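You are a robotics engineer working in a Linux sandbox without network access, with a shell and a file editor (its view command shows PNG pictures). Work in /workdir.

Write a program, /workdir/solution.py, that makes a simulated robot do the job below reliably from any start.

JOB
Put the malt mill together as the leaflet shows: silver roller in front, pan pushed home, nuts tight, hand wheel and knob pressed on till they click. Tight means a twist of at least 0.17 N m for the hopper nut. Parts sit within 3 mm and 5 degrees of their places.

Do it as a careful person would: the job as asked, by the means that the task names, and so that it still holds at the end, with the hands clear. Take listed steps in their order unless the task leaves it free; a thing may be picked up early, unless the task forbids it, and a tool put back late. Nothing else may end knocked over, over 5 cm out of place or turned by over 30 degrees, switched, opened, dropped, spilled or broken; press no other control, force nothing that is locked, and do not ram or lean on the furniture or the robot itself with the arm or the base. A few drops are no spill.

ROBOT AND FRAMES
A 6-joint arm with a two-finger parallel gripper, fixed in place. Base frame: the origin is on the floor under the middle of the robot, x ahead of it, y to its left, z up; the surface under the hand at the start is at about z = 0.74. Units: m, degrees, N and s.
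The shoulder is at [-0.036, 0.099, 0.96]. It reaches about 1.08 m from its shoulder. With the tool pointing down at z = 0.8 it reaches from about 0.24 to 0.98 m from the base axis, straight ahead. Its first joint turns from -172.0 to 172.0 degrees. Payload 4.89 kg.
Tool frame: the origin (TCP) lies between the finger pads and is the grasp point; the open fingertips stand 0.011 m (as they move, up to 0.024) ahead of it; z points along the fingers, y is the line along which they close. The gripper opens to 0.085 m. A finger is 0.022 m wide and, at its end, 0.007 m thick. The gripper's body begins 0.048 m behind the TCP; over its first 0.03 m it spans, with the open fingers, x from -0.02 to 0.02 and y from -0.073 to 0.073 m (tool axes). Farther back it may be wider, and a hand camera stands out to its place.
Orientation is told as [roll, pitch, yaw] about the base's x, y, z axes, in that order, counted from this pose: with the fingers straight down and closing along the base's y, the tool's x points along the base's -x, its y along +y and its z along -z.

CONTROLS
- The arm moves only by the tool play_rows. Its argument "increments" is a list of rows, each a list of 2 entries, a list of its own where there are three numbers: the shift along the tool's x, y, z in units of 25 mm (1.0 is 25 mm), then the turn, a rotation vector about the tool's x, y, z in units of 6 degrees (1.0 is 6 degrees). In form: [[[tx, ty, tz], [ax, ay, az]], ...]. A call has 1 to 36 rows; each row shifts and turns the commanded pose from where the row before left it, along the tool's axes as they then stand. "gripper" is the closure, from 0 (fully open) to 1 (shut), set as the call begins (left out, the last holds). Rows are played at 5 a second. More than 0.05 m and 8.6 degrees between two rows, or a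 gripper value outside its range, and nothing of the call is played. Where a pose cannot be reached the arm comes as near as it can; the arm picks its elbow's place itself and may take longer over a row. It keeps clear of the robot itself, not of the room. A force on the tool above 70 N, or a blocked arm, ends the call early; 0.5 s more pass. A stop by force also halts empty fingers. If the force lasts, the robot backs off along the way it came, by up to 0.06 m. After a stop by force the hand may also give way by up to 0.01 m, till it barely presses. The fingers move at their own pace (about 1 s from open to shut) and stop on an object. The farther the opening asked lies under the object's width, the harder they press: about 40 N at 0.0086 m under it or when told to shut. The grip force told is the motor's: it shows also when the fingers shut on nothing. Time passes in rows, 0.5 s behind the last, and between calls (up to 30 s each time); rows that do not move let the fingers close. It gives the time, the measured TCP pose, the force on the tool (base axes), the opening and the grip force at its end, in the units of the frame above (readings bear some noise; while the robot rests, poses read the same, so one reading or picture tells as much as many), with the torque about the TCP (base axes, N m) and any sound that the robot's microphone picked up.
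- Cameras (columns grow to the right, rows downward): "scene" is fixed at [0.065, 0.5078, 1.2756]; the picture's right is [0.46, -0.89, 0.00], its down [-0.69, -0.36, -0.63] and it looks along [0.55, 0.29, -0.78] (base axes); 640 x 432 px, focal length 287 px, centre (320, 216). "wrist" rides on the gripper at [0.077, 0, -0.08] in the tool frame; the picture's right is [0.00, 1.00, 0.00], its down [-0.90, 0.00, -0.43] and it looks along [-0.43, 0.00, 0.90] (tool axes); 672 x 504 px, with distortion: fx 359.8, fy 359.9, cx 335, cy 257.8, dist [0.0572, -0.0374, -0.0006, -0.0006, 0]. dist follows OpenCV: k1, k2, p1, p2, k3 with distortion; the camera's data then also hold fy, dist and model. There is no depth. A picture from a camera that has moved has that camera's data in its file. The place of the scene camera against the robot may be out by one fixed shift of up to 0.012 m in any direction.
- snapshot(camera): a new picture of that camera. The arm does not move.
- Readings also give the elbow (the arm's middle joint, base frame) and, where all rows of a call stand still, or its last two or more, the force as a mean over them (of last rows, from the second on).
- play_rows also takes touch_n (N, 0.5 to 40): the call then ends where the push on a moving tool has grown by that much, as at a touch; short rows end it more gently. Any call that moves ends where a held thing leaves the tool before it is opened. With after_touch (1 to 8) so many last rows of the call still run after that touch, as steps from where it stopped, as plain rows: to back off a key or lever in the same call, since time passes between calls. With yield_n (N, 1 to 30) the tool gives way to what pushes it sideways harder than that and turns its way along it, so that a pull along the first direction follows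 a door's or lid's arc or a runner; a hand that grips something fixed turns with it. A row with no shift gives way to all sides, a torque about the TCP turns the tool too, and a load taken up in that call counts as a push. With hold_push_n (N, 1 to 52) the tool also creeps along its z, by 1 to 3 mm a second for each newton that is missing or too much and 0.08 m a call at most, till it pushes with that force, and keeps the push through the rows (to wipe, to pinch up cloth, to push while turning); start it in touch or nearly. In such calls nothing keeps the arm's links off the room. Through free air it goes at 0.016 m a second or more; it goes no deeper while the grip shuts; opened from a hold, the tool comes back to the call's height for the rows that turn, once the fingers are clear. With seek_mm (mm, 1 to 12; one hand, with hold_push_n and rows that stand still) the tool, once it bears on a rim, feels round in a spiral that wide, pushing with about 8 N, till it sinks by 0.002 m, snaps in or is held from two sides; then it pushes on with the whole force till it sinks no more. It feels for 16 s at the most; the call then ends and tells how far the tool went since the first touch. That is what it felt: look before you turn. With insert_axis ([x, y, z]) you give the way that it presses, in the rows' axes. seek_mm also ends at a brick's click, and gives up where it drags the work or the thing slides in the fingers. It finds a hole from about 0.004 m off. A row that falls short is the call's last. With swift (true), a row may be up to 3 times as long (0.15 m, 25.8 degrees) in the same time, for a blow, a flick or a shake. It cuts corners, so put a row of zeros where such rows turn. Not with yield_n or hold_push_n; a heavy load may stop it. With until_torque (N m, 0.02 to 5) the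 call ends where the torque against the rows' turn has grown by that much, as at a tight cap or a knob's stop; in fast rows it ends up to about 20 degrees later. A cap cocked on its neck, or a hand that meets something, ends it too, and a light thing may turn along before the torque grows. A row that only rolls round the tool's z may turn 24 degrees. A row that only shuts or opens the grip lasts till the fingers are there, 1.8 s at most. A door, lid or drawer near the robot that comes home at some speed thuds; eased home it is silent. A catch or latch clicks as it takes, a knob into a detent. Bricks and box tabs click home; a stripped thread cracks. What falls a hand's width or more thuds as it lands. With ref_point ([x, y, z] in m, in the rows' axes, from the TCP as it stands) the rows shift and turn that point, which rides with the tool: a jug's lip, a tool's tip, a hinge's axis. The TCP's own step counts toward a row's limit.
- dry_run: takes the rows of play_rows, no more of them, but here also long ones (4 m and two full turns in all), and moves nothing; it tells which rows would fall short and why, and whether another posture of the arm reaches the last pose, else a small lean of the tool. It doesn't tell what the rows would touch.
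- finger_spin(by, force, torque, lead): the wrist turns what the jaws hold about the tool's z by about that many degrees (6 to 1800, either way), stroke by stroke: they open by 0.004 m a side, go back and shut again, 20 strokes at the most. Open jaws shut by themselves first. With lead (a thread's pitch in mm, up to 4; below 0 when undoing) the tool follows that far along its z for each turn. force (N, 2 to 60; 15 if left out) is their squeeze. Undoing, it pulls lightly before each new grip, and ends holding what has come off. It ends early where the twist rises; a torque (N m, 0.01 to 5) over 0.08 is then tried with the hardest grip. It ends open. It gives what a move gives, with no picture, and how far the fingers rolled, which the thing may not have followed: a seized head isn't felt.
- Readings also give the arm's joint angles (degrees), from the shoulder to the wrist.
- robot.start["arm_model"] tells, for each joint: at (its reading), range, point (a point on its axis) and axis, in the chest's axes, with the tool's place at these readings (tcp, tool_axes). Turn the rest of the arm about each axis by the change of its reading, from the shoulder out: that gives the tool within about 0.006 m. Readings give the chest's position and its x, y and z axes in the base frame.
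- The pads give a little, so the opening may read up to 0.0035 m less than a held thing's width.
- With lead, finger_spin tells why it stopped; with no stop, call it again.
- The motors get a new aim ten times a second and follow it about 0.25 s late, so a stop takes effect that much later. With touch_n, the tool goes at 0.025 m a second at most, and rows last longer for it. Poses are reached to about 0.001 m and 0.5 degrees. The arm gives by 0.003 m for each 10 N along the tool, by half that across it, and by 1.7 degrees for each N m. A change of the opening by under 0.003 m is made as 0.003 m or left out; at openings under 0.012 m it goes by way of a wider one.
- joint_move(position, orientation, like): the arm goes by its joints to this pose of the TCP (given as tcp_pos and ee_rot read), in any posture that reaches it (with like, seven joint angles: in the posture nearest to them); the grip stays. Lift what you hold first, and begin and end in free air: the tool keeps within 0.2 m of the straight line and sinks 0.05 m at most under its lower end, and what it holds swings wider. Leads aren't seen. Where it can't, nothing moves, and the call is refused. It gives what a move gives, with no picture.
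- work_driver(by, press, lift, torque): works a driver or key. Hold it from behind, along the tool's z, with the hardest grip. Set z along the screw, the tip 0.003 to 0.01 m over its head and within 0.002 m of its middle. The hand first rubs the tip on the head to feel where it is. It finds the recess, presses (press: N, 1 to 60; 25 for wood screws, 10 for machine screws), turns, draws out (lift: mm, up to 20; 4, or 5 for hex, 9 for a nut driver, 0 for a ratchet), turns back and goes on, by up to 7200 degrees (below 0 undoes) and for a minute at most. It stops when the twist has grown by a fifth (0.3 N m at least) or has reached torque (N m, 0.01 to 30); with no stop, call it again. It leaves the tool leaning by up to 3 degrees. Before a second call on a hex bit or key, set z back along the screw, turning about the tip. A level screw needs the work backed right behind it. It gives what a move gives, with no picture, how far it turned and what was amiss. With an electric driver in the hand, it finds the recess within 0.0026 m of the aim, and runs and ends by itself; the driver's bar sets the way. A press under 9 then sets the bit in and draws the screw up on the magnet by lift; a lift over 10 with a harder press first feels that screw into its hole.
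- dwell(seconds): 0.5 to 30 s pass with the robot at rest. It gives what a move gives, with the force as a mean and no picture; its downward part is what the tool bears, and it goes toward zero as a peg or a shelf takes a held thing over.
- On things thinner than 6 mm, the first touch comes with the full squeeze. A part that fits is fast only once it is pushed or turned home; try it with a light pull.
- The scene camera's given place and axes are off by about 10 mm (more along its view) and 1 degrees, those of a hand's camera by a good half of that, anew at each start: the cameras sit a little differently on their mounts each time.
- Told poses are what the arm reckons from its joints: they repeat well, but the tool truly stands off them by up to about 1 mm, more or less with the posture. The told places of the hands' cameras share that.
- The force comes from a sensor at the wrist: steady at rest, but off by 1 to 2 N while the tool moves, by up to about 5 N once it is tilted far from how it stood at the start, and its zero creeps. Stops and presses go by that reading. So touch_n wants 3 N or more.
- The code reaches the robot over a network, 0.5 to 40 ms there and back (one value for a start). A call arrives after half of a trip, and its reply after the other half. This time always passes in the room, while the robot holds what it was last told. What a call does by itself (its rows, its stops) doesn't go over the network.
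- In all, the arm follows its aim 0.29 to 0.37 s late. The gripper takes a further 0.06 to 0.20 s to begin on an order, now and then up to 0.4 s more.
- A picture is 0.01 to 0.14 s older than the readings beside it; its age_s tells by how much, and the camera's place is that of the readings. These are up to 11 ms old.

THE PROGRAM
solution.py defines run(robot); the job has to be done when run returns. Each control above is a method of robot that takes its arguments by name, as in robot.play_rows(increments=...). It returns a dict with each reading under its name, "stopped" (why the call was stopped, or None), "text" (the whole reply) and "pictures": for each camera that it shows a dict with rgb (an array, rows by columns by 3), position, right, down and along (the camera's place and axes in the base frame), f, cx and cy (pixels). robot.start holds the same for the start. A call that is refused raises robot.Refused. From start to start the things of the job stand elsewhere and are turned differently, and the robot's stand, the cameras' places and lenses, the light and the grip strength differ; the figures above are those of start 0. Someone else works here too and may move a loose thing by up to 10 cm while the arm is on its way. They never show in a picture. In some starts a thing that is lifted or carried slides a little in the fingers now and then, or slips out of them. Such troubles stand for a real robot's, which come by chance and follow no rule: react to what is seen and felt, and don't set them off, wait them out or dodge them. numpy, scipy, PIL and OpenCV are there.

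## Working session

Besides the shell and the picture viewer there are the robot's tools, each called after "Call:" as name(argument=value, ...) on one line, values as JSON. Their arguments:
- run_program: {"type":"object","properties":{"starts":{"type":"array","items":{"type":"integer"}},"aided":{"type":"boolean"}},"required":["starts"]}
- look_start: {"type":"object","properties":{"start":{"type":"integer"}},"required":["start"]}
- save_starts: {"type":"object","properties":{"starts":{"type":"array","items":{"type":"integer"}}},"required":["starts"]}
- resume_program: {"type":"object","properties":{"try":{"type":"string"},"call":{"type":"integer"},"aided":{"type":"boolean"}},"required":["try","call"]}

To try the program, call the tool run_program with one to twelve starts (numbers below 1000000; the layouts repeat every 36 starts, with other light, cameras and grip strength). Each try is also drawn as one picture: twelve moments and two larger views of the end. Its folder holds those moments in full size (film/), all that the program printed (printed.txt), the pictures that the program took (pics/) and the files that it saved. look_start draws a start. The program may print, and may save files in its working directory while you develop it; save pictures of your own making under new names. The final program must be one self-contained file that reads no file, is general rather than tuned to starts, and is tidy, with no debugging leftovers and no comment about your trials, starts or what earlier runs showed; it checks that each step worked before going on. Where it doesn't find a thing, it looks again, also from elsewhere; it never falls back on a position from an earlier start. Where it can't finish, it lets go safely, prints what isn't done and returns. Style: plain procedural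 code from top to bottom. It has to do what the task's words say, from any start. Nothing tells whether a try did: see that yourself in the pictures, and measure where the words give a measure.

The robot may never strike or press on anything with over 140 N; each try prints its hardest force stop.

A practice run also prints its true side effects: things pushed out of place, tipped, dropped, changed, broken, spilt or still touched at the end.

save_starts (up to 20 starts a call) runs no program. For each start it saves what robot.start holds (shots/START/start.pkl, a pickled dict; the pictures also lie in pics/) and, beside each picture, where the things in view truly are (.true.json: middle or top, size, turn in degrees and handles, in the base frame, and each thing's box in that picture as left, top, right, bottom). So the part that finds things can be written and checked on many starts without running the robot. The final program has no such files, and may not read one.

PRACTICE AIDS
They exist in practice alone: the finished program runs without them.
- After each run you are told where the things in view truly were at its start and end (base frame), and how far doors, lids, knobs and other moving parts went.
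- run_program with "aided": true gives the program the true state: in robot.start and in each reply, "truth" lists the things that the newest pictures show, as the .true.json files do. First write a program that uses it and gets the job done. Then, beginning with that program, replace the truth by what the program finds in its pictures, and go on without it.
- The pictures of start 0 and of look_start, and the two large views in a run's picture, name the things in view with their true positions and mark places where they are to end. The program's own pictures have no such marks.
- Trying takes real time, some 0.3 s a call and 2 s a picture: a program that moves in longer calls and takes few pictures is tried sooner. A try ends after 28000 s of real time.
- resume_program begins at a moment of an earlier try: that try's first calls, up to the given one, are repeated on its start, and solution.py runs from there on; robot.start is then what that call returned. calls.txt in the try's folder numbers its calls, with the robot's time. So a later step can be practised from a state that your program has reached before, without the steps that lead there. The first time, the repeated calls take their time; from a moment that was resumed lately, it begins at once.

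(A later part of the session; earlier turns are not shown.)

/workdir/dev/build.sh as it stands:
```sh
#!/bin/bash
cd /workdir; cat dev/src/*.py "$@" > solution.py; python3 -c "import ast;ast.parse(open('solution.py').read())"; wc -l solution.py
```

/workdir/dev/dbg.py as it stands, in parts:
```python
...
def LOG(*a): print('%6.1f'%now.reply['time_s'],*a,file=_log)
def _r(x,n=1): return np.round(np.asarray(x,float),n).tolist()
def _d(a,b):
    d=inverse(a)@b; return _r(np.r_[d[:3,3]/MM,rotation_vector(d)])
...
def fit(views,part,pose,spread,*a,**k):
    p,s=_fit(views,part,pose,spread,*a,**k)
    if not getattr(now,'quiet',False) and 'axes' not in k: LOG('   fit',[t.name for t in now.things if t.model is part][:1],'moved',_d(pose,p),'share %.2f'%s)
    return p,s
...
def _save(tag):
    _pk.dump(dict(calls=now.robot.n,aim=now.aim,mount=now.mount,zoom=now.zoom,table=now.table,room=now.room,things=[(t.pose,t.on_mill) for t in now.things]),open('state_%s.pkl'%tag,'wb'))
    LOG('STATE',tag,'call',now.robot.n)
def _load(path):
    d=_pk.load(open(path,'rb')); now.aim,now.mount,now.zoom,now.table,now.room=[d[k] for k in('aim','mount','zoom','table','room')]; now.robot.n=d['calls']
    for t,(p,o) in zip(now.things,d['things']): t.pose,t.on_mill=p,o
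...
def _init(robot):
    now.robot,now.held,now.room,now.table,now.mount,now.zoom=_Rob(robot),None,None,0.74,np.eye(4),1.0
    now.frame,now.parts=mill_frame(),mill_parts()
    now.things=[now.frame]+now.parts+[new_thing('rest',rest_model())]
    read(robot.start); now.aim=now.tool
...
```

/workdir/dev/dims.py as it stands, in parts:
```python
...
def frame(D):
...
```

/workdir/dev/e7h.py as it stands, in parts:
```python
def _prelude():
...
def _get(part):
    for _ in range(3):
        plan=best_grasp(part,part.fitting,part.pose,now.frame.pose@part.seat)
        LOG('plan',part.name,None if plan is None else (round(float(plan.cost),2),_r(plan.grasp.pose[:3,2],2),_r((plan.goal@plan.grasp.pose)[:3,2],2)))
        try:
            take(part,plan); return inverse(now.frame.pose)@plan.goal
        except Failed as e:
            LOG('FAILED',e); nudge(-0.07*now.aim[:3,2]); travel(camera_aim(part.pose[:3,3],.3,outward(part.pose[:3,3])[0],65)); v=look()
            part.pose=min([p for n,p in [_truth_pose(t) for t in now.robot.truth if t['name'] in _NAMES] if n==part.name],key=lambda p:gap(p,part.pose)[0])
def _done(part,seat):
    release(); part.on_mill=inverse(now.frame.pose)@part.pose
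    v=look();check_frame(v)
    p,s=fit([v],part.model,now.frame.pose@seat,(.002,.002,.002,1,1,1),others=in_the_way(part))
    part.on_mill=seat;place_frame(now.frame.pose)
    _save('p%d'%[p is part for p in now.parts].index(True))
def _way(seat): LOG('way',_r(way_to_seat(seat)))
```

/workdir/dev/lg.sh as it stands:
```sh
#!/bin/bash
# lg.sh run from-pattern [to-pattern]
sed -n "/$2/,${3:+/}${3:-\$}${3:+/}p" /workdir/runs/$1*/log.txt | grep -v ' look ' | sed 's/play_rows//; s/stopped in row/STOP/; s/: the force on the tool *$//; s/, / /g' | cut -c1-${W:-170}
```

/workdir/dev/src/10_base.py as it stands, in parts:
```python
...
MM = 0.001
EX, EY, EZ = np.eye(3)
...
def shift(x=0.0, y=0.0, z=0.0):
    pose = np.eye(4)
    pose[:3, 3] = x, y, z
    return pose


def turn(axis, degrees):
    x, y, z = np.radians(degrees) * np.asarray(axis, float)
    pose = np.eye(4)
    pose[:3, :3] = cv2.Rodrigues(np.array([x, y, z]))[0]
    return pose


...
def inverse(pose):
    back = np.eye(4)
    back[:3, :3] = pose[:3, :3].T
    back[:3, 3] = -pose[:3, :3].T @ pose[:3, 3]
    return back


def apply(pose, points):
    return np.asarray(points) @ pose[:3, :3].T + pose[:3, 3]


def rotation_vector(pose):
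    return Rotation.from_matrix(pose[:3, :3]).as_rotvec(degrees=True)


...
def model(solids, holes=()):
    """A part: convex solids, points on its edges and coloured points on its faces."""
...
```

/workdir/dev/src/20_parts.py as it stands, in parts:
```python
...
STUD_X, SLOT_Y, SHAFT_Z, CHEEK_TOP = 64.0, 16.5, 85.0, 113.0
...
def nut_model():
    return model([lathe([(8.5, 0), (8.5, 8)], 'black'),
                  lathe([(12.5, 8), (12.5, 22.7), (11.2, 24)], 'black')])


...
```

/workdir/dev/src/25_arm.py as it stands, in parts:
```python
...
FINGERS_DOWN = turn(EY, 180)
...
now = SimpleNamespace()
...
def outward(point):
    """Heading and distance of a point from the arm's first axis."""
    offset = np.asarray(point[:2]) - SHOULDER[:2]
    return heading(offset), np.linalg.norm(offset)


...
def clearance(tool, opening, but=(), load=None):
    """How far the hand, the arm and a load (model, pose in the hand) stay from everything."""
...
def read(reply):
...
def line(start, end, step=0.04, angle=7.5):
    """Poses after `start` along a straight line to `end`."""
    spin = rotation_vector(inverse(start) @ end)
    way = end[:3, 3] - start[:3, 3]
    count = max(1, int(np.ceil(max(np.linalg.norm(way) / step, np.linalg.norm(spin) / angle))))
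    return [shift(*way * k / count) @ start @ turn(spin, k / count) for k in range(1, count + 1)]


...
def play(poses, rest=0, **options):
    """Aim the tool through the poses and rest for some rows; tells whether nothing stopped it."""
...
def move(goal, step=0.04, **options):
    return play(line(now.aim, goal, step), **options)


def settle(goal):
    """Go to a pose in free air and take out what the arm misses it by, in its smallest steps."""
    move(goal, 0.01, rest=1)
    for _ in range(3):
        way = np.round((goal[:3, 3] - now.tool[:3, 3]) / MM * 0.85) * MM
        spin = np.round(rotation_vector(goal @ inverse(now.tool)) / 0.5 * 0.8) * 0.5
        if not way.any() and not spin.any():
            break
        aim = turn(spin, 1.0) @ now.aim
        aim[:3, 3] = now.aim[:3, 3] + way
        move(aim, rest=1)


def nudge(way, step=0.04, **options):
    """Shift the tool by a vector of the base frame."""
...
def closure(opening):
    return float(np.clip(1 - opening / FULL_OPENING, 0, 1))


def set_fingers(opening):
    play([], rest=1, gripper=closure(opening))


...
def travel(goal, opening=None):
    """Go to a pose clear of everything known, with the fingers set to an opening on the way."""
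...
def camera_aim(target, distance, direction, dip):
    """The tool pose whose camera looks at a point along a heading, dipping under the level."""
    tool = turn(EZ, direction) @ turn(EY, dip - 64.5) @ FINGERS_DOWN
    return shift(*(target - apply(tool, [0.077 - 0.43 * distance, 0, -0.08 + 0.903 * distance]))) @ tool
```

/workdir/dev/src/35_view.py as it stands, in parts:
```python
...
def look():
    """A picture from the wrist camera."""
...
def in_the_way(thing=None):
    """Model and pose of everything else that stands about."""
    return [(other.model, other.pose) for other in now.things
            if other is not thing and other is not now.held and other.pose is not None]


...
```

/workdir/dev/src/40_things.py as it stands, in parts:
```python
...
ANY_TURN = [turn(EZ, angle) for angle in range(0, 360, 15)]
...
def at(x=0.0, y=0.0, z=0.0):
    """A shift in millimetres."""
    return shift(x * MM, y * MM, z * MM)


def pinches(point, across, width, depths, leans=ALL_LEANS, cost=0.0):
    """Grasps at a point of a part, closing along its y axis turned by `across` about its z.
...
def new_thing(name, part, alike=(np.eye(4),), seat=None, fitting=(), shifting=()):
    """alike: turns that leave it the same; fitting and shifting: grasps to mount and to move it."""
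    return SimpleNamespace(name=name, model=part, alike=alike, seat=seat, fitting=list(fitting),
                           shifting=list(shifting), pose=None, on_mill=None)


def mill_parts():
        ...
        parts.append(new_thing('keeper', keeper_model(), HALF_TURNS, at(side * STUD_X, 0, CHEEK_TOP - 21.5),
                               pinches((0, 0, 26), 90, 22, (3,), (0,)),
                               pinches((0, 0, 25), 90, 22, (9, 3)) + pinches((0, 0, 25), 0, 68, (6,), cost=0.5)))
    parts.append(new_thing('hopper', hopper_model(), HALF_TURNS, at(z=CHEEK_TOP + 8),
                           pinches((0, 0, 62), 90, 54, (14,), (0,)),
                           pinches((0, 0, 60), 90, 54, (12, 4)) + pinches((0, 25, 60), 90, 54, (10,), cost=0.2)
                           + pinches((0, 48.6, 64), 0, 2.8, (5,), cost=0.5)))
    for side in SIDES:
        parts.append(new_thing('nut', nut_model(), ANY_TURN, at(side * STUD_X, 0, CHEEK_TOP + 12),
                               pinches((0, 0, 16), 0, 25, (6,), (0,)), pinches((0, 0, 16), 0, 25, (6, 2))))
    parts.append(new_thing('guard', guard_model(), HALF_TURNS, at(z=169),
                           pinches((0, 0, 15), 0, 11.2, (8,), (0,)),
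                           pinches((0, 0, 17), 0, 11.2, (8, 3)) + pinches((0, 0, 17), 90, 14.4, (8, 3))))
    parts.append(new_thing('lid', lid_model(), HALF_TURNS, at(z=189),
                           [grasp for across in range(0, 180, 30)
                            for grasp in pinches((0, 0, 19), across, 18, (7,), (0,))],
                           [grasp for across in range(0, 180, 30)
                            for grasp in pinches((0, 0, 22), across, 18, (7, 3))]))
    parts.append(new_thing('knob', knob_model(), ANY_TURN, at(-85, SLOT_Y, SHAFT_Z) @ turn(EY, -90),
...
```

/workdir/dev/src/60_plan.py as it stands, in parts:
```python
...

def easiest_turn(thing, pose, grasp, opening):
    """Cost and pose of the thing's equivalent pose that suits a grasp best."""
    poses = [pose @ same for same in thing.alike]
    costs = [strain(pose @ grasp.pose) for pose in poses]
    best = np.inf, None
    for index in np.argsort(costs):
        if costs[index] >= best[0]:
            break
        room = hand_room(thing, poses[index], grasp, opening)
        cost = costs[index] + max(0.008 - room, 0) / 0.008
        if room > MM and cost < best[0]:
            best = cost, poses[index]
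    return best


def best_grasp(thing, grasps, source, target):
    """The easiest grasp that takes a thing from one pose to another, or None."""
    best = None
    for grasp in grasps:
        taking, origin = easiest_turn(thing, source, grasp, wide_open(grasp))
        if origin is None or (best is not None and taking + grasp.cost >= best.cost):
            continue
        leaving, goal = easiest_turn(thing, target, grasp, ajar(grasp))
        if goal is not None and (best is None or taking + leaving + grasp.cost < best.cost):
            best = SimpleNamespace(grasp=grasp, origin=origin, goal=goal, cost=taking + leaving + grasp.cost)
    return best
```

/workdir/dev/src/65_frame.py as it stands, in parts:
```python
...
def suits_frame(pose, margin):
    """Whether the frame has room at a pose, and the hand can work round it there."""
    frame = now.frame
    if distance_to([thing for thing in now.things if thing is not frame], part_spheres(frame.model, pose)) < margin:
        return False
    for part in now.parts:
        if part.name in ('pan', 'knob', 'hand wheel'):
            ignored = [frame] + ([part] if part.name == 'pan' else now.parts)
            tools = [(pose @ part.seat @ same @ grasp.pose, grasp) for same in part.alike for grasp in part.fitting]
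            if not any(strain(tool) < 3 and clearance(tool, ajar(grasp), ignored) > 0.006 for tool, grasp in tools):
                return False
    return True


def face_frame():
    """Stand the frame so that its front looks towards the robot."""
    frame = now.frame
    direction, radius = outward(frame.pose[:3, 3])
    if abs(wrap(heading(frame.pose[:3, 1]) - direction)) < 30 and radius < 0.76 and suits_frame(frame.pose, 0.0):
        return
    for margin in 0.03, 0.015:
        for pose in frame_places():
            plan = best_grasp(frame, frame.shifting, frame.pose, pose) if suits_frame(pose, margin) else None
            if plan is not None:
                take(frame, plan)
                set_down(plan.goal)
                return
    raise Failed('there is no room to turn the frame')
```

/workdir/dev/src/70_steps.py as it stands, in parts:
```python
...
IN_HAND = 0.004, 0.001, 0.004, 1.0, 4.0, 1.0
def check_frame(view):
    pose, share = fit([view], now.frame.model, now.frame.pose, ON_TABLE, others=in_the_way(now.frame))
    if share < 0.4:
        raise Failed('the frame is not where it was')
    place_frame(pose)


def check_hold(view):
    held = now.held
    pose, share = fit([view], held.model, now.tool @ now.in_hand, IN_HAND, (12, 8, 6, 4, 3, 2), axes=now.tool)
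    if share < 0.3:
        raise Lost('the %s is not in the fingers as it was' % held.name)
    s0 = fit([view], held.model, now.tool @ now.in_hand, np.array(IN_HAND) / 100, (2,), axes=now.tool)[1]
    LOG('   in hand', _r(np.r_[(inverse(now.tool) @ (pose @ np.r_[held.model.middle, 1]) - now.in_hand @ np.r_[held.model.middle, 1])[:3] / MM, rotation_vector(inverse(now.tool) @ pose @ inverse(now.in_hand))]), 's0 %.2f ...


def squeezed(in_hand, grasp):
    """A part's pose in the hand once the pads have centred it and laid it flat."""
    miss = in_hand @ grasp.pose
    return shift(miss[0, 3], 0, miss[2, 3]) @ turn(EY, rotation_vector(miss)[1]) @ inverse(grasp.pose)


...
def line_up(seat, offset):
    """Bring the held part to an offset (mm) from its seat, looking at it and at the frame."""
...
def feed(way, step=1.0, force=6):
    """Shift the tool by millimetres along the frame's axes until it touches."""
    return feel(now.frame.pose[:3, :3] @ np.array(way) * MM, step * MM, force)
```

Call:
resume_program(try="017_start17", call=134, aided=true)

```text
start 17: the program ran to its end; ended at 378 s after 55 calls; force stops 0; side effects: none; picture: runs/019_start17/film.png
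truly, at the start (base frame, m): mill frame middle [0.475, 0.533, 0.808], turned -117.0 degrees; grist pan middle [0.225, 0.551, 0.761], turned -50.0 degrees; drive roller middle [0.648, 0.308, 0.762], turned -113.0 degrees; idle roller middle [0.659, 0.392, 0.762], turned -113.0 degrees; bearing keeper middle [0.296, 0.409, 0.755], turned -140.0 degrees; bearing keeper middle [0.455, 0.341, 0.755], turned 168.0 degrees; malt hopper middle [0.307, 0.712, 0.777], turned -106.0 degrees; finger guard middle [0.069, 0.661, 0.751], turned 169.0 degrees; hopper lid middle [0.05, 0.803, 0.753], turned 101.0 degrees; hopper nut middle [0.364, 0.598, 0.752], turned 56.0 degrees; hopper nut middle [0.339, 0.475, 0.752], turned 28.0 degrees; hand wheel middle [0.533, 0.227, 0.76], turned -11.0 degrees; roller knob middle [0.185, 0.644, 0.753], turned 107.0 degrees
truly, at the end (base frame, m): mill frame middle [0.477, 0.534, 0.808], turned -39.0 degrees; grist pan middle [0.468, 0.522, 0.773], turned -39.0 degrees; drive roller middle [0.475, 0.514, 0.825], turned -129.0 degrees; idle roller middle [0.478, 0.553, 0.825], turned -129.0 degrees; bearing keeper middle [0.282, 0.376, 0.755], turned 151.0 degrees; bearing keeper middle [0.526, 0.494, 0.846], turned 141.0 degrees; malt hopper middle [0.475, 0.534, 0.895], turned -39.0 degrees; finger guard middle [0.069, 0.661, 0.751], turned 169.0 degrees; hopper lid middle [0.05, 0.803, 0.753], turned 101.0 degrees; hopper nut middle [0.427, 0.574, 0.882], turned -160.0 degrees; hopper nut middle [0.339, 0.475, 0.752], turned 28.0 degrees; hand wheel middle [0.533, 0.227, 0.76], turned -11.0 degrees; roller knob middle [0.185, 0.644, 0.753], turned 107.0 degrees; mill leaflet middle [0.735, 0.656, 0.873], turned -44.0 degrees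; roller rest middle [0.653, 0.35, 0.745], turned -23.0 degrees
```

```bash
cd /workdir && W=400 dev/lg.sh 019 'line_up' | grep -v "'gripper"
```

```text
 259.1 > line_up
 263.3    fit ['frame'] moved [-0.2 -0.2 0.5 0.1 0.0 0.1] share 0.88
 263.3    in hand [0.4 -0.1 -0.5 0.0 0.2 -0.1] s0 0.95 s1 0.97
 265.6 way [-0.0 -0.5 -30.1]
 273.1 #148  34 {'touch_n': 12.0} F [-1.2 -0.2 6.9] T [-0.12 0.08 0.02] w 22.1  
 273.1 way [0.2 -0.4 0.2]
 273.1 > release
 276.9    fit ['frame'] moved [0.1 0.4 0.0 -0.0 0.0 -0.0] share 0.90
 276.9    fit ['keeper'] moved [0.6 -0.2 0.8 -0.2 -1.6 0.1] share 0.95
 276.9 STATE p4 call 151
 276.9 plan hopper (0.11 [0.0 0.0 -1.0] [0.0 0.0 -1.0])
 276.9 > take hopper
 280.2    fit ['hopper'] moved [-0.3 -0.3 -0.1 -0.0 0.0 -0.0] share 0.90
 285.9 #156  11 {'touch_n': 8.0} F [0.8 -0.4 1.5] T [0.06 0.12 0.01] w 72.5  
 285.9    fit ['hopper'] moved [-0.2 0.1 -0.4 -0.0 0.0 0.0] share 0.86
 289.2    in hand [-0.0 -0.0 -0.1 -0.0 0.1 -0.0] s0 0.85 s1 0.87
 289.2 > line_up
 294.5    fit ['frame'] moved [-0.1 -0.4 -0.2 -0.0 -0.0 -0.0] share 0.94
 294.5    in hand [-0.0 0.1 4.0 0.1 0.2 0.0] s0 0.21 s1 0.92
 297.9 way [0.5 -0.2 -22.5]
 303.9 #166  25 {'touch_n': 12.0} F [0.0 0.1 0.3] T [0.03 -0.01 0.02] w 54.0 STOP 25: the force on the tool changed by as much as was asked; the commanded pose now lies on the row's line as far along as the tool got 
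 305.6 #167  5 {'touch_n': 12.0} F [-2.2 0.0 8.5] T [-0.19 -0.26 -0.01] w 54.0  
 305.6 way [0.1 -0.3 -3.3]
 305.6 > release
 309.1    fit ['frame'] moved [0.2 0.2 0.1 -0.0 0.0 -0.1] share 0.82
 309.1    fit ['hopper'] moved [1.7 0.2 -3.1 0.1 -1.9 0.2] share 0.66
 309.1 STATE p5 call 170
 309.1 plan nut (0.61 [0.0 0.0 -1.0] [0.0 0.0 -1.0])
 309.1 > take nut
 316.0    fit ['nut'] moved [-0.0 0.3 0.0 0.0 -0.0 0.1] share 0.76
 322.5 #176  11 {'touch_n': 8.0} F [-0.3 -0.3 0.1] T [0.05 -0.04 0.01] w 43.2  
 322.5    fit ['nut'] moved [0.1 -0.4 0.1 -0.0 -0.0 -0.0] share 0.93
 325.8    in hand [0.1 -0.0 -0.1 0.3 -0.2 -0.0] s0 0.89 s1 0.92
 325.8 > line_up
 329.4    fit ['frame'] moved [0.5 0.1 -0.0 0.0 -0.1 0.2] share 0.91
 329.4    in hand [0.3 0.2 -0.3 0.1 -0.2 -0.0] s0 0.80 s1 0.87
 331.8 way [0.2 -0.2 -19.8]
 338.0 #185  36 {'touch_n': 4.0} F [-0.4 0.3 0.4] T [-0.06 -0.01 0.01] w 24.7 STOP 28
 339.6 #186  13 {'touch_n': 4.0} F [-0.1 0.2 1.2] T [0.02 -0.03 0.0] w 24.7 STOP 6
 339.6 way [0.1 -0.0 -6.2]
 339.6 STATE n call 187
 378.0 #188 finger_spin 0 {'by': 180.0 'force': 15.0 'torque': 0.25 'lead': 1.0} F [0.0 -0.6 0.7] T [0.08 0.0 0.01] w 37.7  {'fingers rolled': 180.0 'strokes': 5}
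 378.0 time_s: 378.0
tcp_pos: [0.4268 0.5741 0.9085]
ee_rot: [0.3 0.0 -42.8]
force: [0.0 -0.6 0.7]
mean force: [0.3 -0.62 0.52]
torque: [0.08 0.0 0.01]
grip_width: 0.0377
finger_force: 0.0
joint angles: [46.1 30.6 0.0 86.0 117.0 90.0 88.9]
elbow: [0.2049 0.1611 1.3262]
chest position: [0.0 -0.0 0.9599]
chest axes: [[1.0 0.0 0.0] [0.0 1.0 0.0] [0.0 0.0 1.0]]
fingers rolled: 180.0
strokes: 5
 378.0 way [-1.3 -2.7 -8.7]
```

```bash
cd /workdir && ls runs/019*/v*.pkl | wc -l; python3 dev/show.py 019 8 9 13 14 15 -c 3 -s 0.95 -g 1.4 -n frame,hopper,nut
```

```text
16
```

View /workdir/dev/v.png

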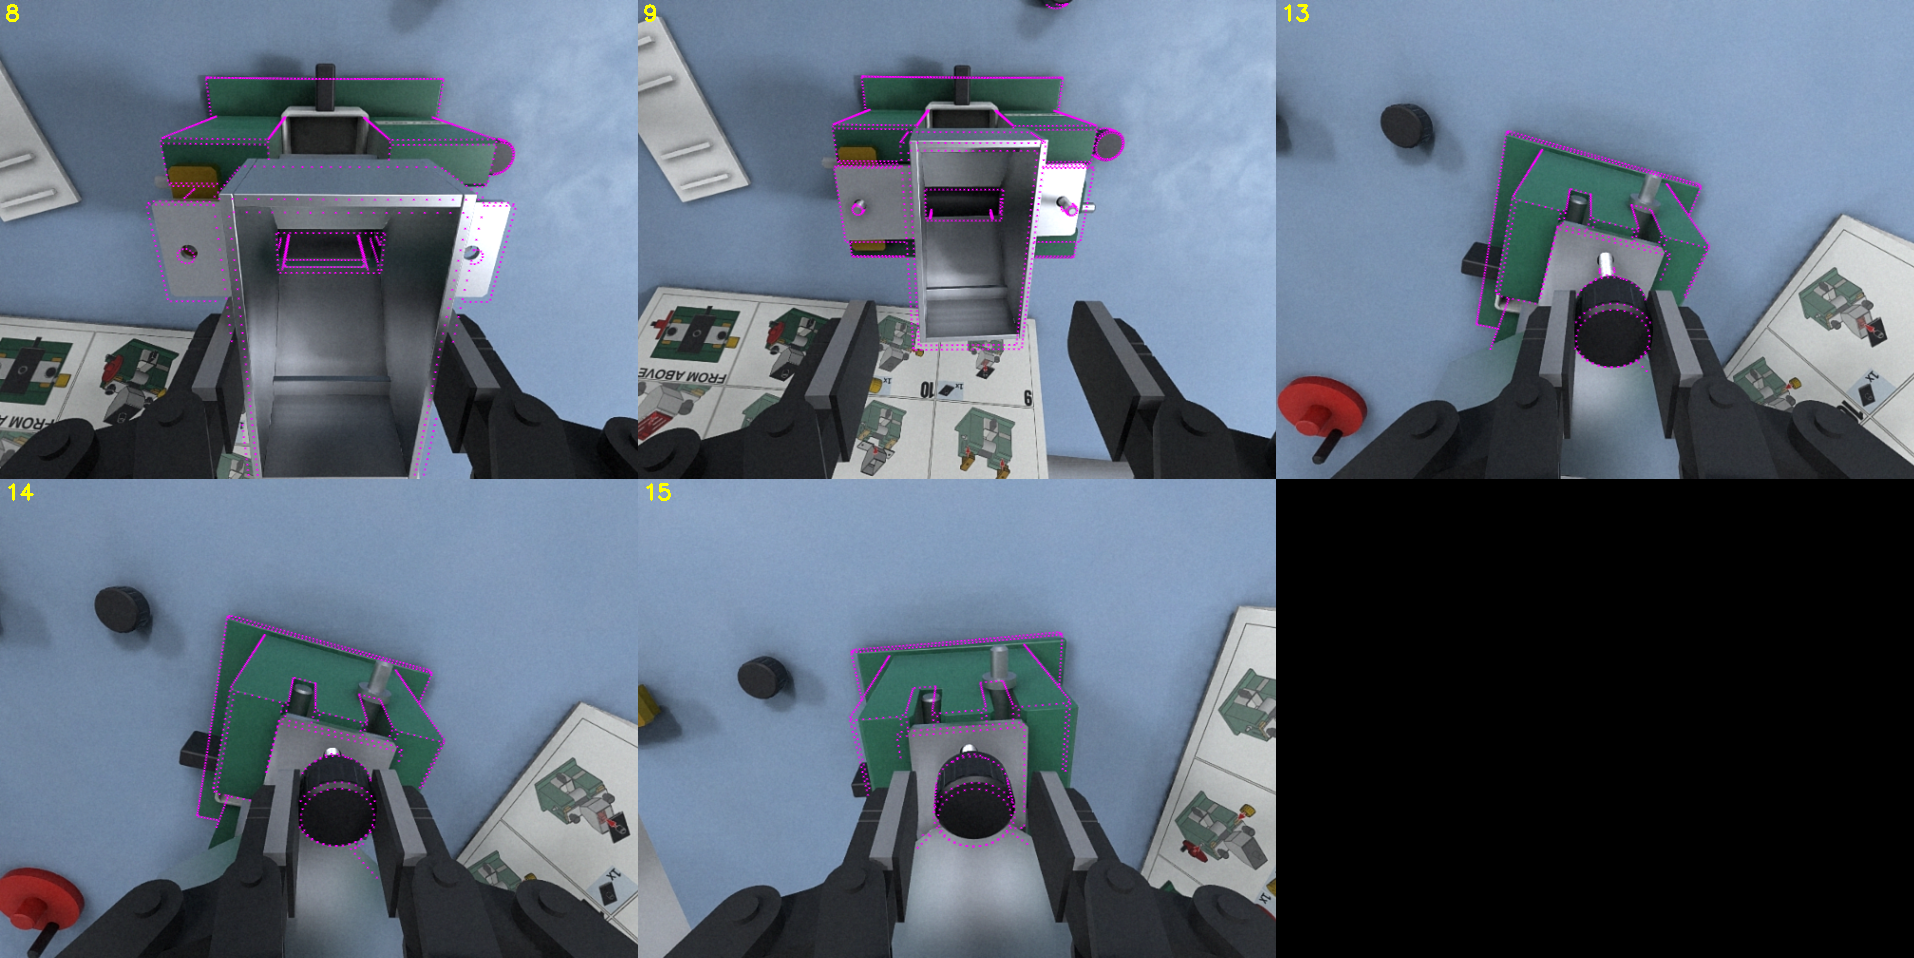

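```bash
cd /workdir && python3 - <<'EOF'
p='dev/src/70_steps.py'; s=open(p).read()
a=s.index("    s0 = fit([view], held.model");b=s.index("def squeezed")
s=s[:a]+'''    slide = apply(inverse(now.tool) @ pose, held.model.middle) - apply(now.in_hand, held.model.middle)
    tilt = rotation_vector(inverse(now.tool) @ pose @ inverse(now.in_hand))
    LOG('   in hand', _r(np.r_[slide / MM, tilt]), 'share %.2f' % share)
    if np.linalg.norm(slide) > 1.5 * MM or np.linalg.norm(tilt) > 2:
        now.in_hand = inverse(now.tool) @ pose


'''+s[b:]
open(p,'w').write(s)
EOF
cat > dev/e7.py <<'EOF'

def _basic(part):
    seat=_get(part)
    if part.name=='pan':
        line_up(seat,(0,-12,112))
        feed((0,0,-80),4,12)
        feed((0,0,-36),force=8); _way(seat)
        feed((0,16,0),force=8); _way(seat)
    else:
        h={'keeper':30,'hopper':22,'guard':34,'lid':14}.get(part.name,42)
        line_up(seat,(0,0,h)); _way(seat)
        feed((0,0,-h-3),force=12); _way(seat)
    _done(part,seat)
def _start(robot):
    _init(robot)
    _prelude()
    _save('cal')
    face_frame()
    travel(camera_aim(now.frame.pose[:3,3]+[0,0,.07],.25,outward(now.frame.pose[:3,3])[0],55))
    check_frame(look())
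    _save('faced')
EOF
cat > dev/e8.py <<'EOF'
def run(robot):
    _start(robot)
    for part in now.parts[:6]: _basic(part)
EOF
dev/build.sh dev/dbg.py dev/e7h.py dev/e7.py dev/e8.py
```

```text
1210 solution.py
```

Call:
run_program(starts=[15], aided=true)

```text
start 15: the program ran to its end; ended at 263 s after 142 calls; force stops 0; side effects: none; picture: runs/020_start15/film.png
truly, at the start (base frame, m): mill frame middle [0.454, 0.622, 0.808], turned -40.0 degrees; grist pan middle [0.24, 0.627, 0.761], turned -54.0 degrees; drive roller middle [0.603, 0.403, 0.762], turned -118.0 degrees; idle roller middle [0.621, 0.486, 0.762], turned -118.0 degrees; bearing keeper middle [0.385, 0.316, 0.755], turned -117.0 degrees; bearing keeper middle [0.299, 0.518, 0.755], turned 61.0 degrees; malt hopper middle [0.326, 0.776, 0.777], turned 148.0 degrees; finger guard middle [0.168, 0.724, 0.751], turned -160.0 degrees; hopper lid middle [-0.051, 0.805, 0.753], turned -121.0 degrees; hopper nut middle [0.256, 0.443, 0.752], turned 155.0 degrees; hopper nut middle [0.314, 0.377, 0.752], turned 78.0 degrees; hand wheel middle [0.554, 0.283, 0.76], turned -42.0 degrees; roller knob middle [0.117, 0.805, 0.753], turned 165.0 degrees
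truly, at the end (base frame, m): mill frame middle [0.454, 0.622, 0.808], turned -40.0 degrees; grist pan middle [0.444, 0.611, 0.773], turned -39.0 degrees; drive roller middle [0.452, 0.602, 0.825], turned 50.0 degrees; idle roller middle [0.456, 0.642, 0.825], turned -130.0 degrees; bearing keeper middle [0.404, 0.664, 0.846], turned -40.0 degrees; bearing keeper middle [0.504, 0.582, 0.846], turned 141.0 degrees; malt hopper middle [0.454, 0.623, 0.898], turned 141.0 degrees; finger guard middle [0.168, 0.724, 0.751], turned -160.0 degrees; hopper lid middle [-0.051, 0.805, 0.753], turned -121.0 degrees; hopper nut middle [0.256, 0.443, 0.752], turned 155.0 degrees; hopper nut middle [0.314, 0.377, 0.752], turned 78.0 degrees; hand wheel middle [0.554, 0.283, 0.76], turned -42.0 degrees; roller knob middle [0.117, 0.805, 0.753], turned 165.0 degrees; roller rest middle [0.612, 0.444, 0.745], turned -28.0 degrees; mill leaflet middle [0.775, 0.656, 0.873], turned -44.0 degrees
```

```bash
cd /workdir && dev/lg.sh 020 'mount' | grep -E "way|STATE|hand|FAIL|mount|left" | paste -sd' ' | sed 's/STATE/\nSTATE/g; s/  */ /g'
```

```text
 31.8 mount [3.6 -3.9 6.7 0.1 0.1 -0.0] 1.0021057095098655 0.7399559932880688 31.8 fit ['hand wheel'] moved [0.4 -0.2 -0.2 0.0 -0.0 0.6] share 0.88 31.8 
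STATE cal call 20 38.3 
STATE faced call 22 50.1 in hand [-0.6 -0.1 -1.9 -0.1 -1.3 0.3] share 0.72 56.4 in hand [-0.0 0.1 0.7 0.1 0.2 -0.1] share 0.81 75.3 way [-0.3 11.4 -2.2] 80.4 way [0.4 -0.1 -2.6] 83.4 
STATE p0 call 45 98.2 in hand [0.1 -0.0 -0.4 -0.0 0.1 0.0] share 0.85 104.5 in hand [0.0 0.4 0.0 -0.0 -0.1 0.0] share 0.93 108.0 way [0.0 0.1 -41.5] 118.6 way [-0.4 -0.1 -0.3] 122.2 
STATE p1 call 63 137.4 in hand [-0.1 0.3 -0.9 -0.0 -0.1 0.1] share 0.87 145.4 in hand [0.3 -0.0 -0.9 -0.0 -0.3 0.1] share 0.83 148.8 way [-0.5 -0.1 -42.1] 159.2 way [0.0 0.2 0.2] 163.0 
STATE p2 call 82 174.6 in hand [-0.0 0.3 -0.5 -0.1 -0.0 0.0] share 0.99 180.2 in hand [0.3 0.2 -0.6 -0.2 0.2 -0.0] share 1.00 184.8 way [0.7 0.4 -29.1] 192.1 way [0.6 -0.2 -0.0] 195.7 
STATE p3 call 101 210.4 in hand [0.2 0.2 -0.8 -0.0 0.0 -0.0] share 0.99 216.3 in hand [0.3 -0.0 -1.3 -0.1 0.1 0.0] share 0.96 220.8 way [-0.9 -0.0 -30.8] 228.3 way [-0.9 -0.5 0.6] 231.5 
STATE p4 call 122 245.5 in hand [-0.1 -0.0 -0.4 0.1 0.1 0.1] share 0.85 249.8 in hand [0.1 0.2 -0.2 -0.0 0.1 0.1] share 0.86 253.3 way [-0.3 -0.1 -21.7] 259.0 way [0.2 -1.0 0.3] 262.6 
STATE p5 call 142
```

```bash
cd /workdir && cat > dev/e8.py <<'EOF'
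def run(robot):
    _init(robot); _load('/workdir/runs/020_start15/state_p5.pkl')
    part=now.parts[6]
    seat=_get(part)
    line_up(seat,(0,0,20)); _way(seat)
    feed((0,0,-20),0.5,force=4); _way(seat)
    Fi=now.frame.pose[:3,:3].T
    z0=(inverse(now.frame.pose)@now.tool)[2,3]
    base=now.frame.pose@shift(*seat[:2,3],z0)@turn(EZ,0)@FINGERS_DOWN
    if base[:3,0]@now.tool[:3,0]<0: base=base@turn(EZ,180)
    now.held=None;part.pose=None
    LOG('room',[(a,round(clearance(base@turn(EZ,a),35)*1e3,1)) for a in range(0,50,5)])
    move(base@turn(EZ,-20),gripper=closure(33)) if False else None
    total=0
    for k in range(60):
        set_fingers(33)
        move(base@turn(EZ,-25))
        f0,t0=now.force,now.torque
        poses=[now.aim]+line(now.aim,base@turn(EZ,25),angle=12.5)
        ok=play(poses,gripper=closure(21),until_torque=0.15)
        total+=50
        LOG('stroke',k,'F',_r(Fi@(now.force-f0)),'Tz %.3f'%(now.torque-t0)[2],'grip',now.reply['finger_force'],now.opening,'at',_d(base,now.tool),[ (t['centre'],t['yaw']) for t in now.robot.truth if t['name']=='hopper nut' and t['centre'][2]>0.8] if k%6==0 else '')
        if k%6==5: look()
        if not ok: LOG(now.reply['stopped']); break
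    _save('n')
EOF
dev/build.sh dev/dbg.py dev/e7h.py dev/e7.py dev/e8.py
```

```text
1232 solution.py
```

Call:
resume_program(try="020_start15", call=142, aided=true)

```text
start 15: the program crashed; ended at 281 s after 11 calls; force stops 0; side effects: mm nut0 is still touched; picture: runs/021_start15/film.png
truly, at the start (base frame, m): mill frame middle [0.454, 0.622, 0.808], turned -40.0 degrees; grist pan middle [0.24, 0.627, 0.761], turned -54.0 degrees; drive roller middle [0.603, 0.403, 0.762], turned -118.0 degrees; idle roller middle [0.621, 0.486, 0.762], turned -118.0 degrees; bearing keeper middle [0.385, 0.316, 0.755], turned -117.0 degrees; bearing keeper middle [0.299, 0.518, 0.755], turned 61.0 degrees; malt hopper middle [0.326, 0.776, 0.777], turned 148.0 degrees; finger guard middle [0.168, 0.724, 0.751], turned -160.0 degrees; hopper lid middle [-0.051, 0.805, 0.753], turned -121.0 degrees; hopper nut middle [0.256, 0.443, 0.752], turned 155.0 degrees; hopper nut middle [0.314, 0.377, 0.752], turned 78.0 degrees; hand wheel middle [0.554, 0.283, 0.76], turned -42.0 degrees; roller knob middle [0.117, 0.805, 0.753], turned 165.0 degrees
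truly, at the end (base frame, m): mill frame middle [0.454, 0.622, 0.808], turned -40.0 degrees; grist pan middle [0.444, 0.611, 0.773], turned -39.0 degrees; drive roller middle [0.452, 0.602, 0.825], turned 50.0 degrees; idle roller middle [0.456, 0.642, 0.825], turned -130.0 degrees; bearing keeper middle [0.404, 0.664, 0.846], turned -40.0 degrees; malt hopper middle [0.454, 0.623, 0.898], turned 141.0 degrees; finger guard middle [0.168, 0.724, 0.751], turned -160.0 degrees; hopper lid middle [-0.051, 0.805, 0.753], turned -121.0 degrees; hopper nut middle [0.404, 0.658, 0.89], turned -133.0 degrees; hopper nut middle [0.314, 0.377, 0.752], turned 78.0 degrees; hand wheel middle [0.554, 0.283, 0.76], turned -42.0 degrees; roller knob middle [0.117, 0.805, 0.753], turned 165.0 degrees; mill leaflet middle [0.775, 0.656, 0.873], turned -44.0 degrees
Traceback (most recent call last):
  File "solution.py", line 1212, in run
    line_up(seat,(0,0,20)); _way(seat)
    ~~~~~~~^^^^^^^^^^^^^^^
  File "solution.py", line 1116, in f
    LOG('>',name,*[x.name for x in a if hasattr(x,'name')]); return g(*a,**k)
                                                                    ~^^^^^^^^
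  File "solution.py", line 1068, in line_up
    check_frame(view)
    ~~~~~~~~~~~^^^^^^
  File "solution.py", line 1002, in check_frame
    raise Failed('the frame is not where it was')
<run_path>.Failed: the frame is not where it was
```

```bash
cd /workdir && W=200 dev/lg.sh 021 'line_up' | grep -v "'gripper" | awk 'NR<20 || NR%3==0 || NR>60'
```

```text
 275.2 > line_up
 281.1    fit ['frame'] moved [0.0 0.0 0.0 0.0 0.0 0.0] share 0.00
```

```bash
cd /workdir && python3 dev/show.py 021 3 -s 1.2 -g 1.4; W=200 dev/lg.sh 021 plan
```

```text
 262.6 plan nut (0.1 [0.0 0.0 -1.0] [0.0 0.0 -1.0])
 262.6 > take nut
 266.6 #143  14 {'gripper': 0.49} F [0.0 0.7 0.3] T [-0.11 -0.01 0.01] w 43.2  
 266.6    fit ['nut'] moved [-0.0 0.2 0.0 0.0 -0.0 0.0] share 0.80
 272.0 #147  10 {'touch_n': 8.0} F [-0.8 0.3 0.8] T [-0.05 -0.11 0.02] w 43.2  
 272.0    fit ['nut'] moved [-0.2 0.0 0.1 0.0 -0.0 0.0] share 0.76
 273.5 #149  1 {'gripper': 0.82} F [-0.9 0.4 0.3] T [-0.06 -0.13 0.02] w 24.5  
 275.2    in hand [-0.2 -0.0 0.1 -0.0 -0.5 -0.0] share 0.83
 275.2 > line_up
 281.1    fit ['frame'] moved [0.0 0.0 0.0 0.0 0.0 0.0] share 0.00
```

View /workdir/dev/v.png

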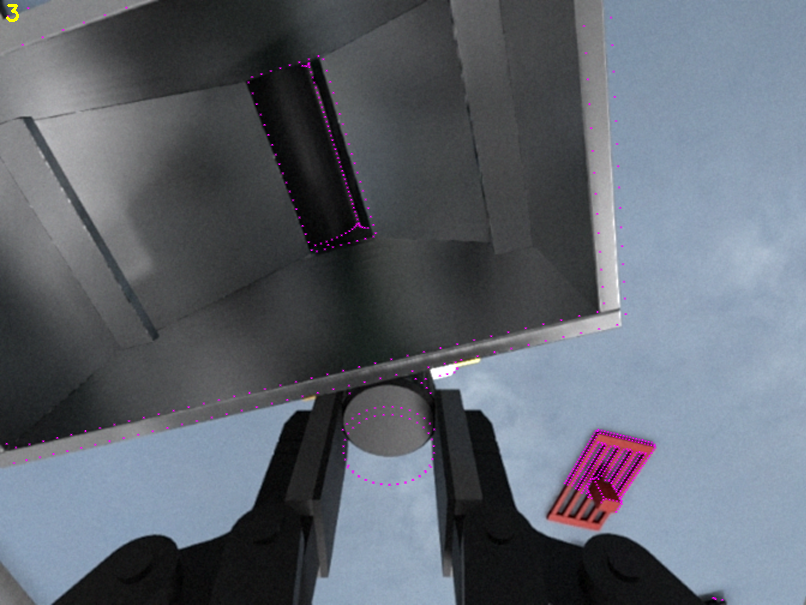

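```bash
cd /workdir && python3 - <<'EOF'
p='dev/src/40_things.py'; s=open(p).read()
s=s.replace("""    return SimpleNamespace(name=name, model=part, alike=alike, seat=seat, fitting=list(fitting),
                           shifting=list(shifting), pose=None, on_mill=None)""","""    seats = [] if seat is None else [seat @ same for same in alike]
    return SimpleNamespace(name=name, model=part, alike=alike, seats=seats, fitting=list(fitting),
                           shifting=list(shifting), pose=None, on_mill=None)""")
s=s.replace("""        parts.append(new_thing('nut', nut_model(), ANY_TURN, at(side * STUD_X, 0, CHEEK_TOP + 12),
                               pinches((0, 0, 16), 0, 25, (6,), (0,)), pinches((0, 0, 16), 0, 25, (6, 2))))
""","""        parts.append(new_thing('nut', nut_model(), ANY_TURN, None,
                               pinches((0, 0, 16), 0, 25, (7,), (0,))[:1], pinches((0, 0, 16), 0, 25, (7, 2))))
        parts[-1].seats = [at(side * STUD_X, 0, CHEEK_TOP + 12) @ turn(EZ, 90 + 90 * side)]
""")
open(p,'w').write(s)
p='dev/src/60_plan.py'; s=open(p).read()
s=s.replace('''def easiest_turn(thing, pose, grasp, opening):
    """Cost and pose of the thing's equivalent pose that suits a grasp best."""
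    poses = [pose @ same for same in thing.alike]
''','''def easiest_pose(thing, poses, grasp, opening):
    """The cost of a grasp at whichever of the thing's poses suits it best, and that pose."""
''')
s=s.replace('''def best_grasp(thing, grasps, source, target):
    """The easiest grasp that takes a thing from one pose to another, or None."""
''','''def best_grasp(thing, grasps, source, targets):
    """The easiest grasp that takes a thing from a pose to one of the targets, or None."""
''')
s=s.replace("easiest_turn(thing, source, grasp,","easiest_pose(thing, [source @ same for same in thing.alike], grasp,").replace("easiest_turn(thing, target, grasp,","easiest_pose(thing, targets, grasp,")
open(p,'w').write(s)
p='dev/src/65_frame.py'; s=open(p).read()
s=s.replace("(pose @ part.seat @ same @ grasp.pose, grasp) for same in part.alike for","(pose @ seat @ grasp.pose, grasp) for seat in part.seats for").replace("frame.pose, pose) if","frame.pose, [pose]) if")
open(p,'w').write(s)
p='dev/e7h.py'; s=open(p).read()
s=s.replace("now.frame.pose@part.seat)","[now.frame.pose@s for s in part.seats])")
open(p,'w').write(s)
p='dev/src/70_steps.py'; s=open(p).read()
s=s.replace("""    pose, share = fit([view], held.model, now.tool @ now.in_hand, IN_HAND, (12, 8, 6, 4, 3, 2), axes=now.tool)
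""","""    pose, share = None, 0.0
    for sunk in 0, 4, 8, 12:
        start = at(z=-sunk) @ now.tool @ now.in_hand
        found = fit([view], held.model, start, IN_HAND, (12, 8, 6, 4, 3, 2), in_the_way(), now.tool)
        pose, share = found if found[1] > share + 0.05 else (pose, share)
        if share > 0.75:
            break
""")
open(p,'w').write(s)
p='dev/dbg.py'; s=open(p).read()
s=s.replace("and 'axes' not in k:","and len(a)<3:")
open(p,'w').write(s)
EOF
dev/build.sh dev/dbg.py dev/e7h.py dev/e7.py dev/e8.py
```

```text
1239 solution.py
```

Call:
resume_program(try="020_start15", call=142, aided=true)

```text
start 15: the program ran to its end; ended at 562 s after 156 calls; force stops 0; side effects: mm nut0 is still touched; picture: runs/022_start15/film.png
truly, at the start (base frame, m): mill frame middle [0.454, 0.622, 0.808], turned -40.0 degrees; grist pan middle [0.24, 0.627, 0.761], turned -54.0 degrees; drive roller middle [0.603, 0.403, 0.762], turned -118.0 degrees; idle roller middle [0.621, 0.486, 0.762], turned -118.0 degrees; bearing keeper middle [0.385, 0.316, 0.755], turned -117.0 degrees; bearing keeper middle [0.299, 0.518, 0.755], turned 61.0 degrees; malt hopper middle [0.326, 0.776, 0.777], turned 148.0 degrees; finger guard middle [0.168, 0.724, 0.751], turned -160.0 degrees; hopper lid middle [-0.051, 0.805, 0.753], turned -121.0 degrees; hopper nut middle [0.256, 0.443, 0.752], turned 155.0 degrees; hopper nut middle [0.314, 0.377, 0.752], turned 78.0 degrees; hand wheel middle [0.554, 0.283, 0.76], turned -42.0 degrees; roller knob middle [0.117, 0.805, 0.753], turned 165.0 degrees
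truly, at the end (base frame, m): mill frame middle [0.454, 0.622, 0.808], turned -39.0 degrees; grist pan middle [0.444, 0.61, 0.773], turned -39.0 degrees; drive roller middle [0.452, 0.602, 0.825], turned 51.0 degrees; idle roller middle [0.455, 0.642, 0.825], turned -129.0 degrees; bearing keeper middle [0.404, 0.663, 0.846], turned -39.0 degrees; malt hopper middle [0.454, 0.623, 0.898], turned 141.0 degrees; finger guard middle [0.168, 0.724, 0.751], turned -160.0 degrees; hopper lid middle [-0.051, 0.805, 0.753], turned -121.0 degrees; hopper nut middle [0.404, 0.663, 0.877], turned 62.0 degrees; hopper nut middle [0.314, 0.377, 0.752], turned 78.0 degrees; hand wheel middle [0.554, 0.283, 0.76], turned -42.0 degrees; roller knob middle [0.117, 0.805, 0.753], turned 165.0 degrees; mill leaflet middle [0.775, 0.656, 0.873], turned -44.0 degrees
```

```bash
cd /workdir && W=200 dev/lg.sh 022 'line_up' | grep -v "'gripper" | awk 'NR<20 || NR%3==0 || NR>60'
```

```text
 275.2 > line_up
 281.9    fit ['frame'] moved [0.7 -0.5 0.2 -0.0 -0.0 0.0] share 0.92
 281.9    in hand [-0.0 -0.2 0.0 0.1 -0.4 0.0] share 0.85
 286.4 way [0.2 -0.3 -19.7]
 292.9 #158  36 {'touch_n': 4.0} F [-1.4 0.1 1.1] T [-0.08 -0.02 0.01] w 24.5 STOP 30: the force on the tool changed by as much as was asked; the commanded pose now lies on the row's line as far along
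 294.6 #159  9 {'touch_n': 4.0} F [-1.0 0.7 1.1] T [-0.07 -0.04 -0.01] w 24.5 STOP 6
 294.6 way [0.4 -0.4 -6.0]
 294.6 room [(0 np.float64(14.4)) (5 np.float64(14.5)) (10 np.float64(12.3)) (15 np.float64(10.0)) (20 np.float64(7.7)) (25 np.float64(3.9)) (30 np.float64(1.1)) (35 np.float64(-1.4)) (40 np.float64(-
 299.3 stroke 0 F [-2.2 11.0 -0.3] Tz 0.030 grip 15.4 24.5 at [1.5 0.1 -0.8 -0.6 0.1 24.7] [([0.404 0.663 0.883] 12.0)]
 305.3 stroke 1 F [-3.4 11.6 0.7] Tz 0.030 grip 15.6 24.799999999999997 at [2.1 0.5 -0.7 -0.6 0.3 24.8] 
 311.2 stroke 2 F [-2.0 11.2 -0.2] Tz 0.030 grip 15.4 24.799999999999997 at [2.0 0.0 -0.4 -0.6 0.2 24.6] 
 317.8 stroke 3 F [-2.4 11.2 -0.3] Tz 0.050 grip 15.9 24.5 at [2.1 0.3 -0.7 -0.4 0.0 24.7] 
 323.6 stroke 4 F [-1.9 11.1 -0.0] Tz 0.030 grip 15.8 24.799999999999997 at [2.0 0.1 -0.5 -0.4 0.1 24.7] 
 329.5 stroke 5 F [-2.1 10.3 -0.4] Tz 0.040 grip 15.4 24.799999999999997 at [2.0 0.1 -0.5 -0.5 -0.0 24.7] 
 335.7 stroke 6 F [-4.1 9.3 0.6] Tz 0.040 grip 16.0 24.799999999999997 at [2.2 0.2 -0.6 -0.3 -0.1 24.8] [([0.404 0.663 0.882] 72.0)]
 341.3 stroke 7 F [-1.7 10.2 -0.4] Tz 0.030 grip 15.8 24.799999999999997 at [1.9 0.0 -0.2 -0.5 0.0 24.7] 
 347.2 stroke 8 F [-3.4 8.2 -0.3] Tz 0.040 grip 12.0 24.5 at [1.9 -0.1 -0.5 -0.6 0.2 24.8] 
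 353.1 stroke 9 F [-4.4 7.9 0.4] Tz 0.030 grip 16.2 24.799999999999997 at [2.1 0.1 -0.5 -0.4 0.0 24.7] 
 359.8 stroke 10 F [-3.3 12.0 -0.2] Tz 0.040 grip 15.8 24.799999999999997 at [2.0 -0.0 -0.4 -0.4 0.1 24.9] 
 372.3 stroke 12 F [-2.8 9.8 -0.1] Tz 0.040 grip 15.7 24.799999999999997 at [2.1 -0.2 -0.2 -0.4 -0.1 25.1] [([0.404 0.663 0.881] 132.0)]
 390.1 stroke 15 F [-3.8 8.5 0.4] Tz 0.050 grip 15.8 24.799999999999997 at [2.0 -0.0 -0.4 -0.4 0.2 24.9] 
 408.9 stroke 18 F [-1.8 9.8 -0.3] Tz 0.030 grip 15.5 24.5 at [2.2 0.1 -0.4 -0.4 0.0 25.0] [([0.404 0.663 0.88] -166.0)]
 427.9 stroke 21 F [-2.3 10.4 -0.0] Tz 0.040 grip 15.3 24.799999999999997 at [2.0 -0.2 -0.1 -0.4 0.1 25.1] 
 446.0 stroke 24 F [-2.6 9.1 0.6] Tz 0.020 grip 15.4 24.799999999999997 at [1.8 -0.1 -0.8 -0.5 0.1 25.1] [([0.404 0.663 0.879] -103.0)]
 464.5 stroke 27 F [-1.8 10.4 -0.6] Tz 0.040 grip 15.3 24.799999999999997 at [1.7 -0.2 -0.5 -0.3 0.2 25.2] 
 483.5 stroke 30 F [-2.2 10.1 0.2] Tz 0.030 grip 15.5 24.799999999999997 at [1.8 -0.4 -0.4 -0.4 0.1 25.4] [([0.404 0.663 0.879] -44.0)]
 501.6 stroke 33 F [-2.9 10.1 -0.7] Tz 0.040 grip 15.6 24.799999999999997 at [1.9 -0.5 -0.1 -0.6 0.1 25.3] 
 520.1 stroke 36 F [-2.6 9.3 -0.4] Tz 0.040 grip 15.6 24.5 at [1.5 -0.4 -0.1 -0.6 0.2 25.5] [([0.404 0.663 0.878] 15.0)]
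 538.5 stroke 39 F [-1.7 10.0 0.4] Tz 0.030 grip 15.5 24.799999999999997 at [1.7 -0.3 0.1 -0.6 0.1 25.6] 
 556.3 stroke 42 F [-4.3 8.0 -0.6] Tz 0.060 grip 15.4 24.799999999999997 at [1.8 -0.4 -0.1 -0.6 0.1 25.5] [([0.404 0.663 0.877] 78.0)]
 561.7 STATE n call 298
```

```bash
cd /workdir && tail -8 runs/022*/log.txt | cut -c1-330; grep -c . runs/022*/calls.txt; sed -n '13,20p' runs/022*/calls.txt
```

```text
 552.1 #293 play_rows 1 {'gripper': 0.61} F [0.0, 0.3, -0.1] T [-0.05, -0.01, 0.0] w 32.8  
 556.3 #295 play_rows 6 {'gripper': 0.75, 'until_torque': 0.15} F [2.6, 9.8, -0.2] T [0.07, -0.05, 0.06] w 24.8  
 556.3 stroke 42 F [-4.3, 8.0, -0.6] Tz 0.060 grip 15.4 24.799999999999997 at [1.8, -0.4, -0.1, -0.6, 0.1, 25.5] [([0.404, 0.663, 0.877], 78.0)]
 557.8 #296 play_rows 1 {'gripper': 0.61} F [0.0, 0.6, 0.2] T [-0.09, 0.0, 0.01] w 32.8  
 561.7 #298 play_rows 6 {'gripper': 0.75, 'until_torque': 0.15} F [0.3, 1.4, 0.1] T [-0.15, 0.03, -0.1] w 24.8 stopped in row 4: the torque grew by the amount asked; the commanded pose is now the measured one 
 561.7 stroke 43 F [-0.4, 0.3, 0.3] Tz -0.090 grip 15.7 24.799999999999997 at [2.3, -1.1, -0.6, -0.4, -0.0, -8.1] 
 561.7 stopped in row 4: the torque grew by the amount asked; the commanded pose is now the measured one
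 561.7 STATE n call 298
298
13 22.0 s play_rows
14 22.0 s snapshot
15 25.1 s play_rows
16 25.1 s snapshot
17 28.2 s play_rows
18 28.3 s snapshot
19 31.8 s play_rows
20 31.9 s snapshot
```

```bash
cd /workdir && python3 - <<'EOF'
p='dev/src/25_arm.py'; s=open(p).read()
s=s.replace("""        move(aim, rest=1)

""","""        move(aim, rest=1)
    now.aim = shift(*goal[:3, 3] - now.aim[:3, 3]) @ now.aim

""")
open(p,'w').write(s)
EOF
cat > dev/e8.py <<'EOF'
def run(robot):
    _init(robot); _load('/workdir/runs/022_start15/state_n.pkl')
    part=now.parts[6]; seat=part.seats[0]
    z0=(inverse(now.frame.pose)@now.tool)[2,3]
    base=now.frame.pose@shift(*seat[:2,3],z0)@FINGERS_DOWN
    set_fingers(33); look()
    LOG([ (t['centre'],t['yaw']) for t in now.robot.truth if t['name']=='hopper nut' and t['centre'][2]>0.8])
    settle(base@turn(EZ,-22))
    play([],rest=3); t0=now.torque
    set_fingers(0)
    out=[]
    for k in range(44):
        move(now.aim@turn(EZ,1.0))
        out.append((_d(base,now.tool)[5],round(float((now.torque-t0)[2]),2)))
        if 'crack' in now.reply['text']: LOG(now.reply['text']); break
    LOG(out)
    set_fingers(33); look()
    LOG([ (t['centre'],t['yaw']) for t in now.robot.truth if t['name']=='hopper nut' and t['centre'][2]>0.8],[ (t['centre'],t['yaw']) for t in now.robot.truth if t['name']=='mill frame'])
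EOF
dev/build.sh dev/dbg.py dev/e7h.py dev/e7.py dev/e8.py
```

```text
1233 solution.py
```

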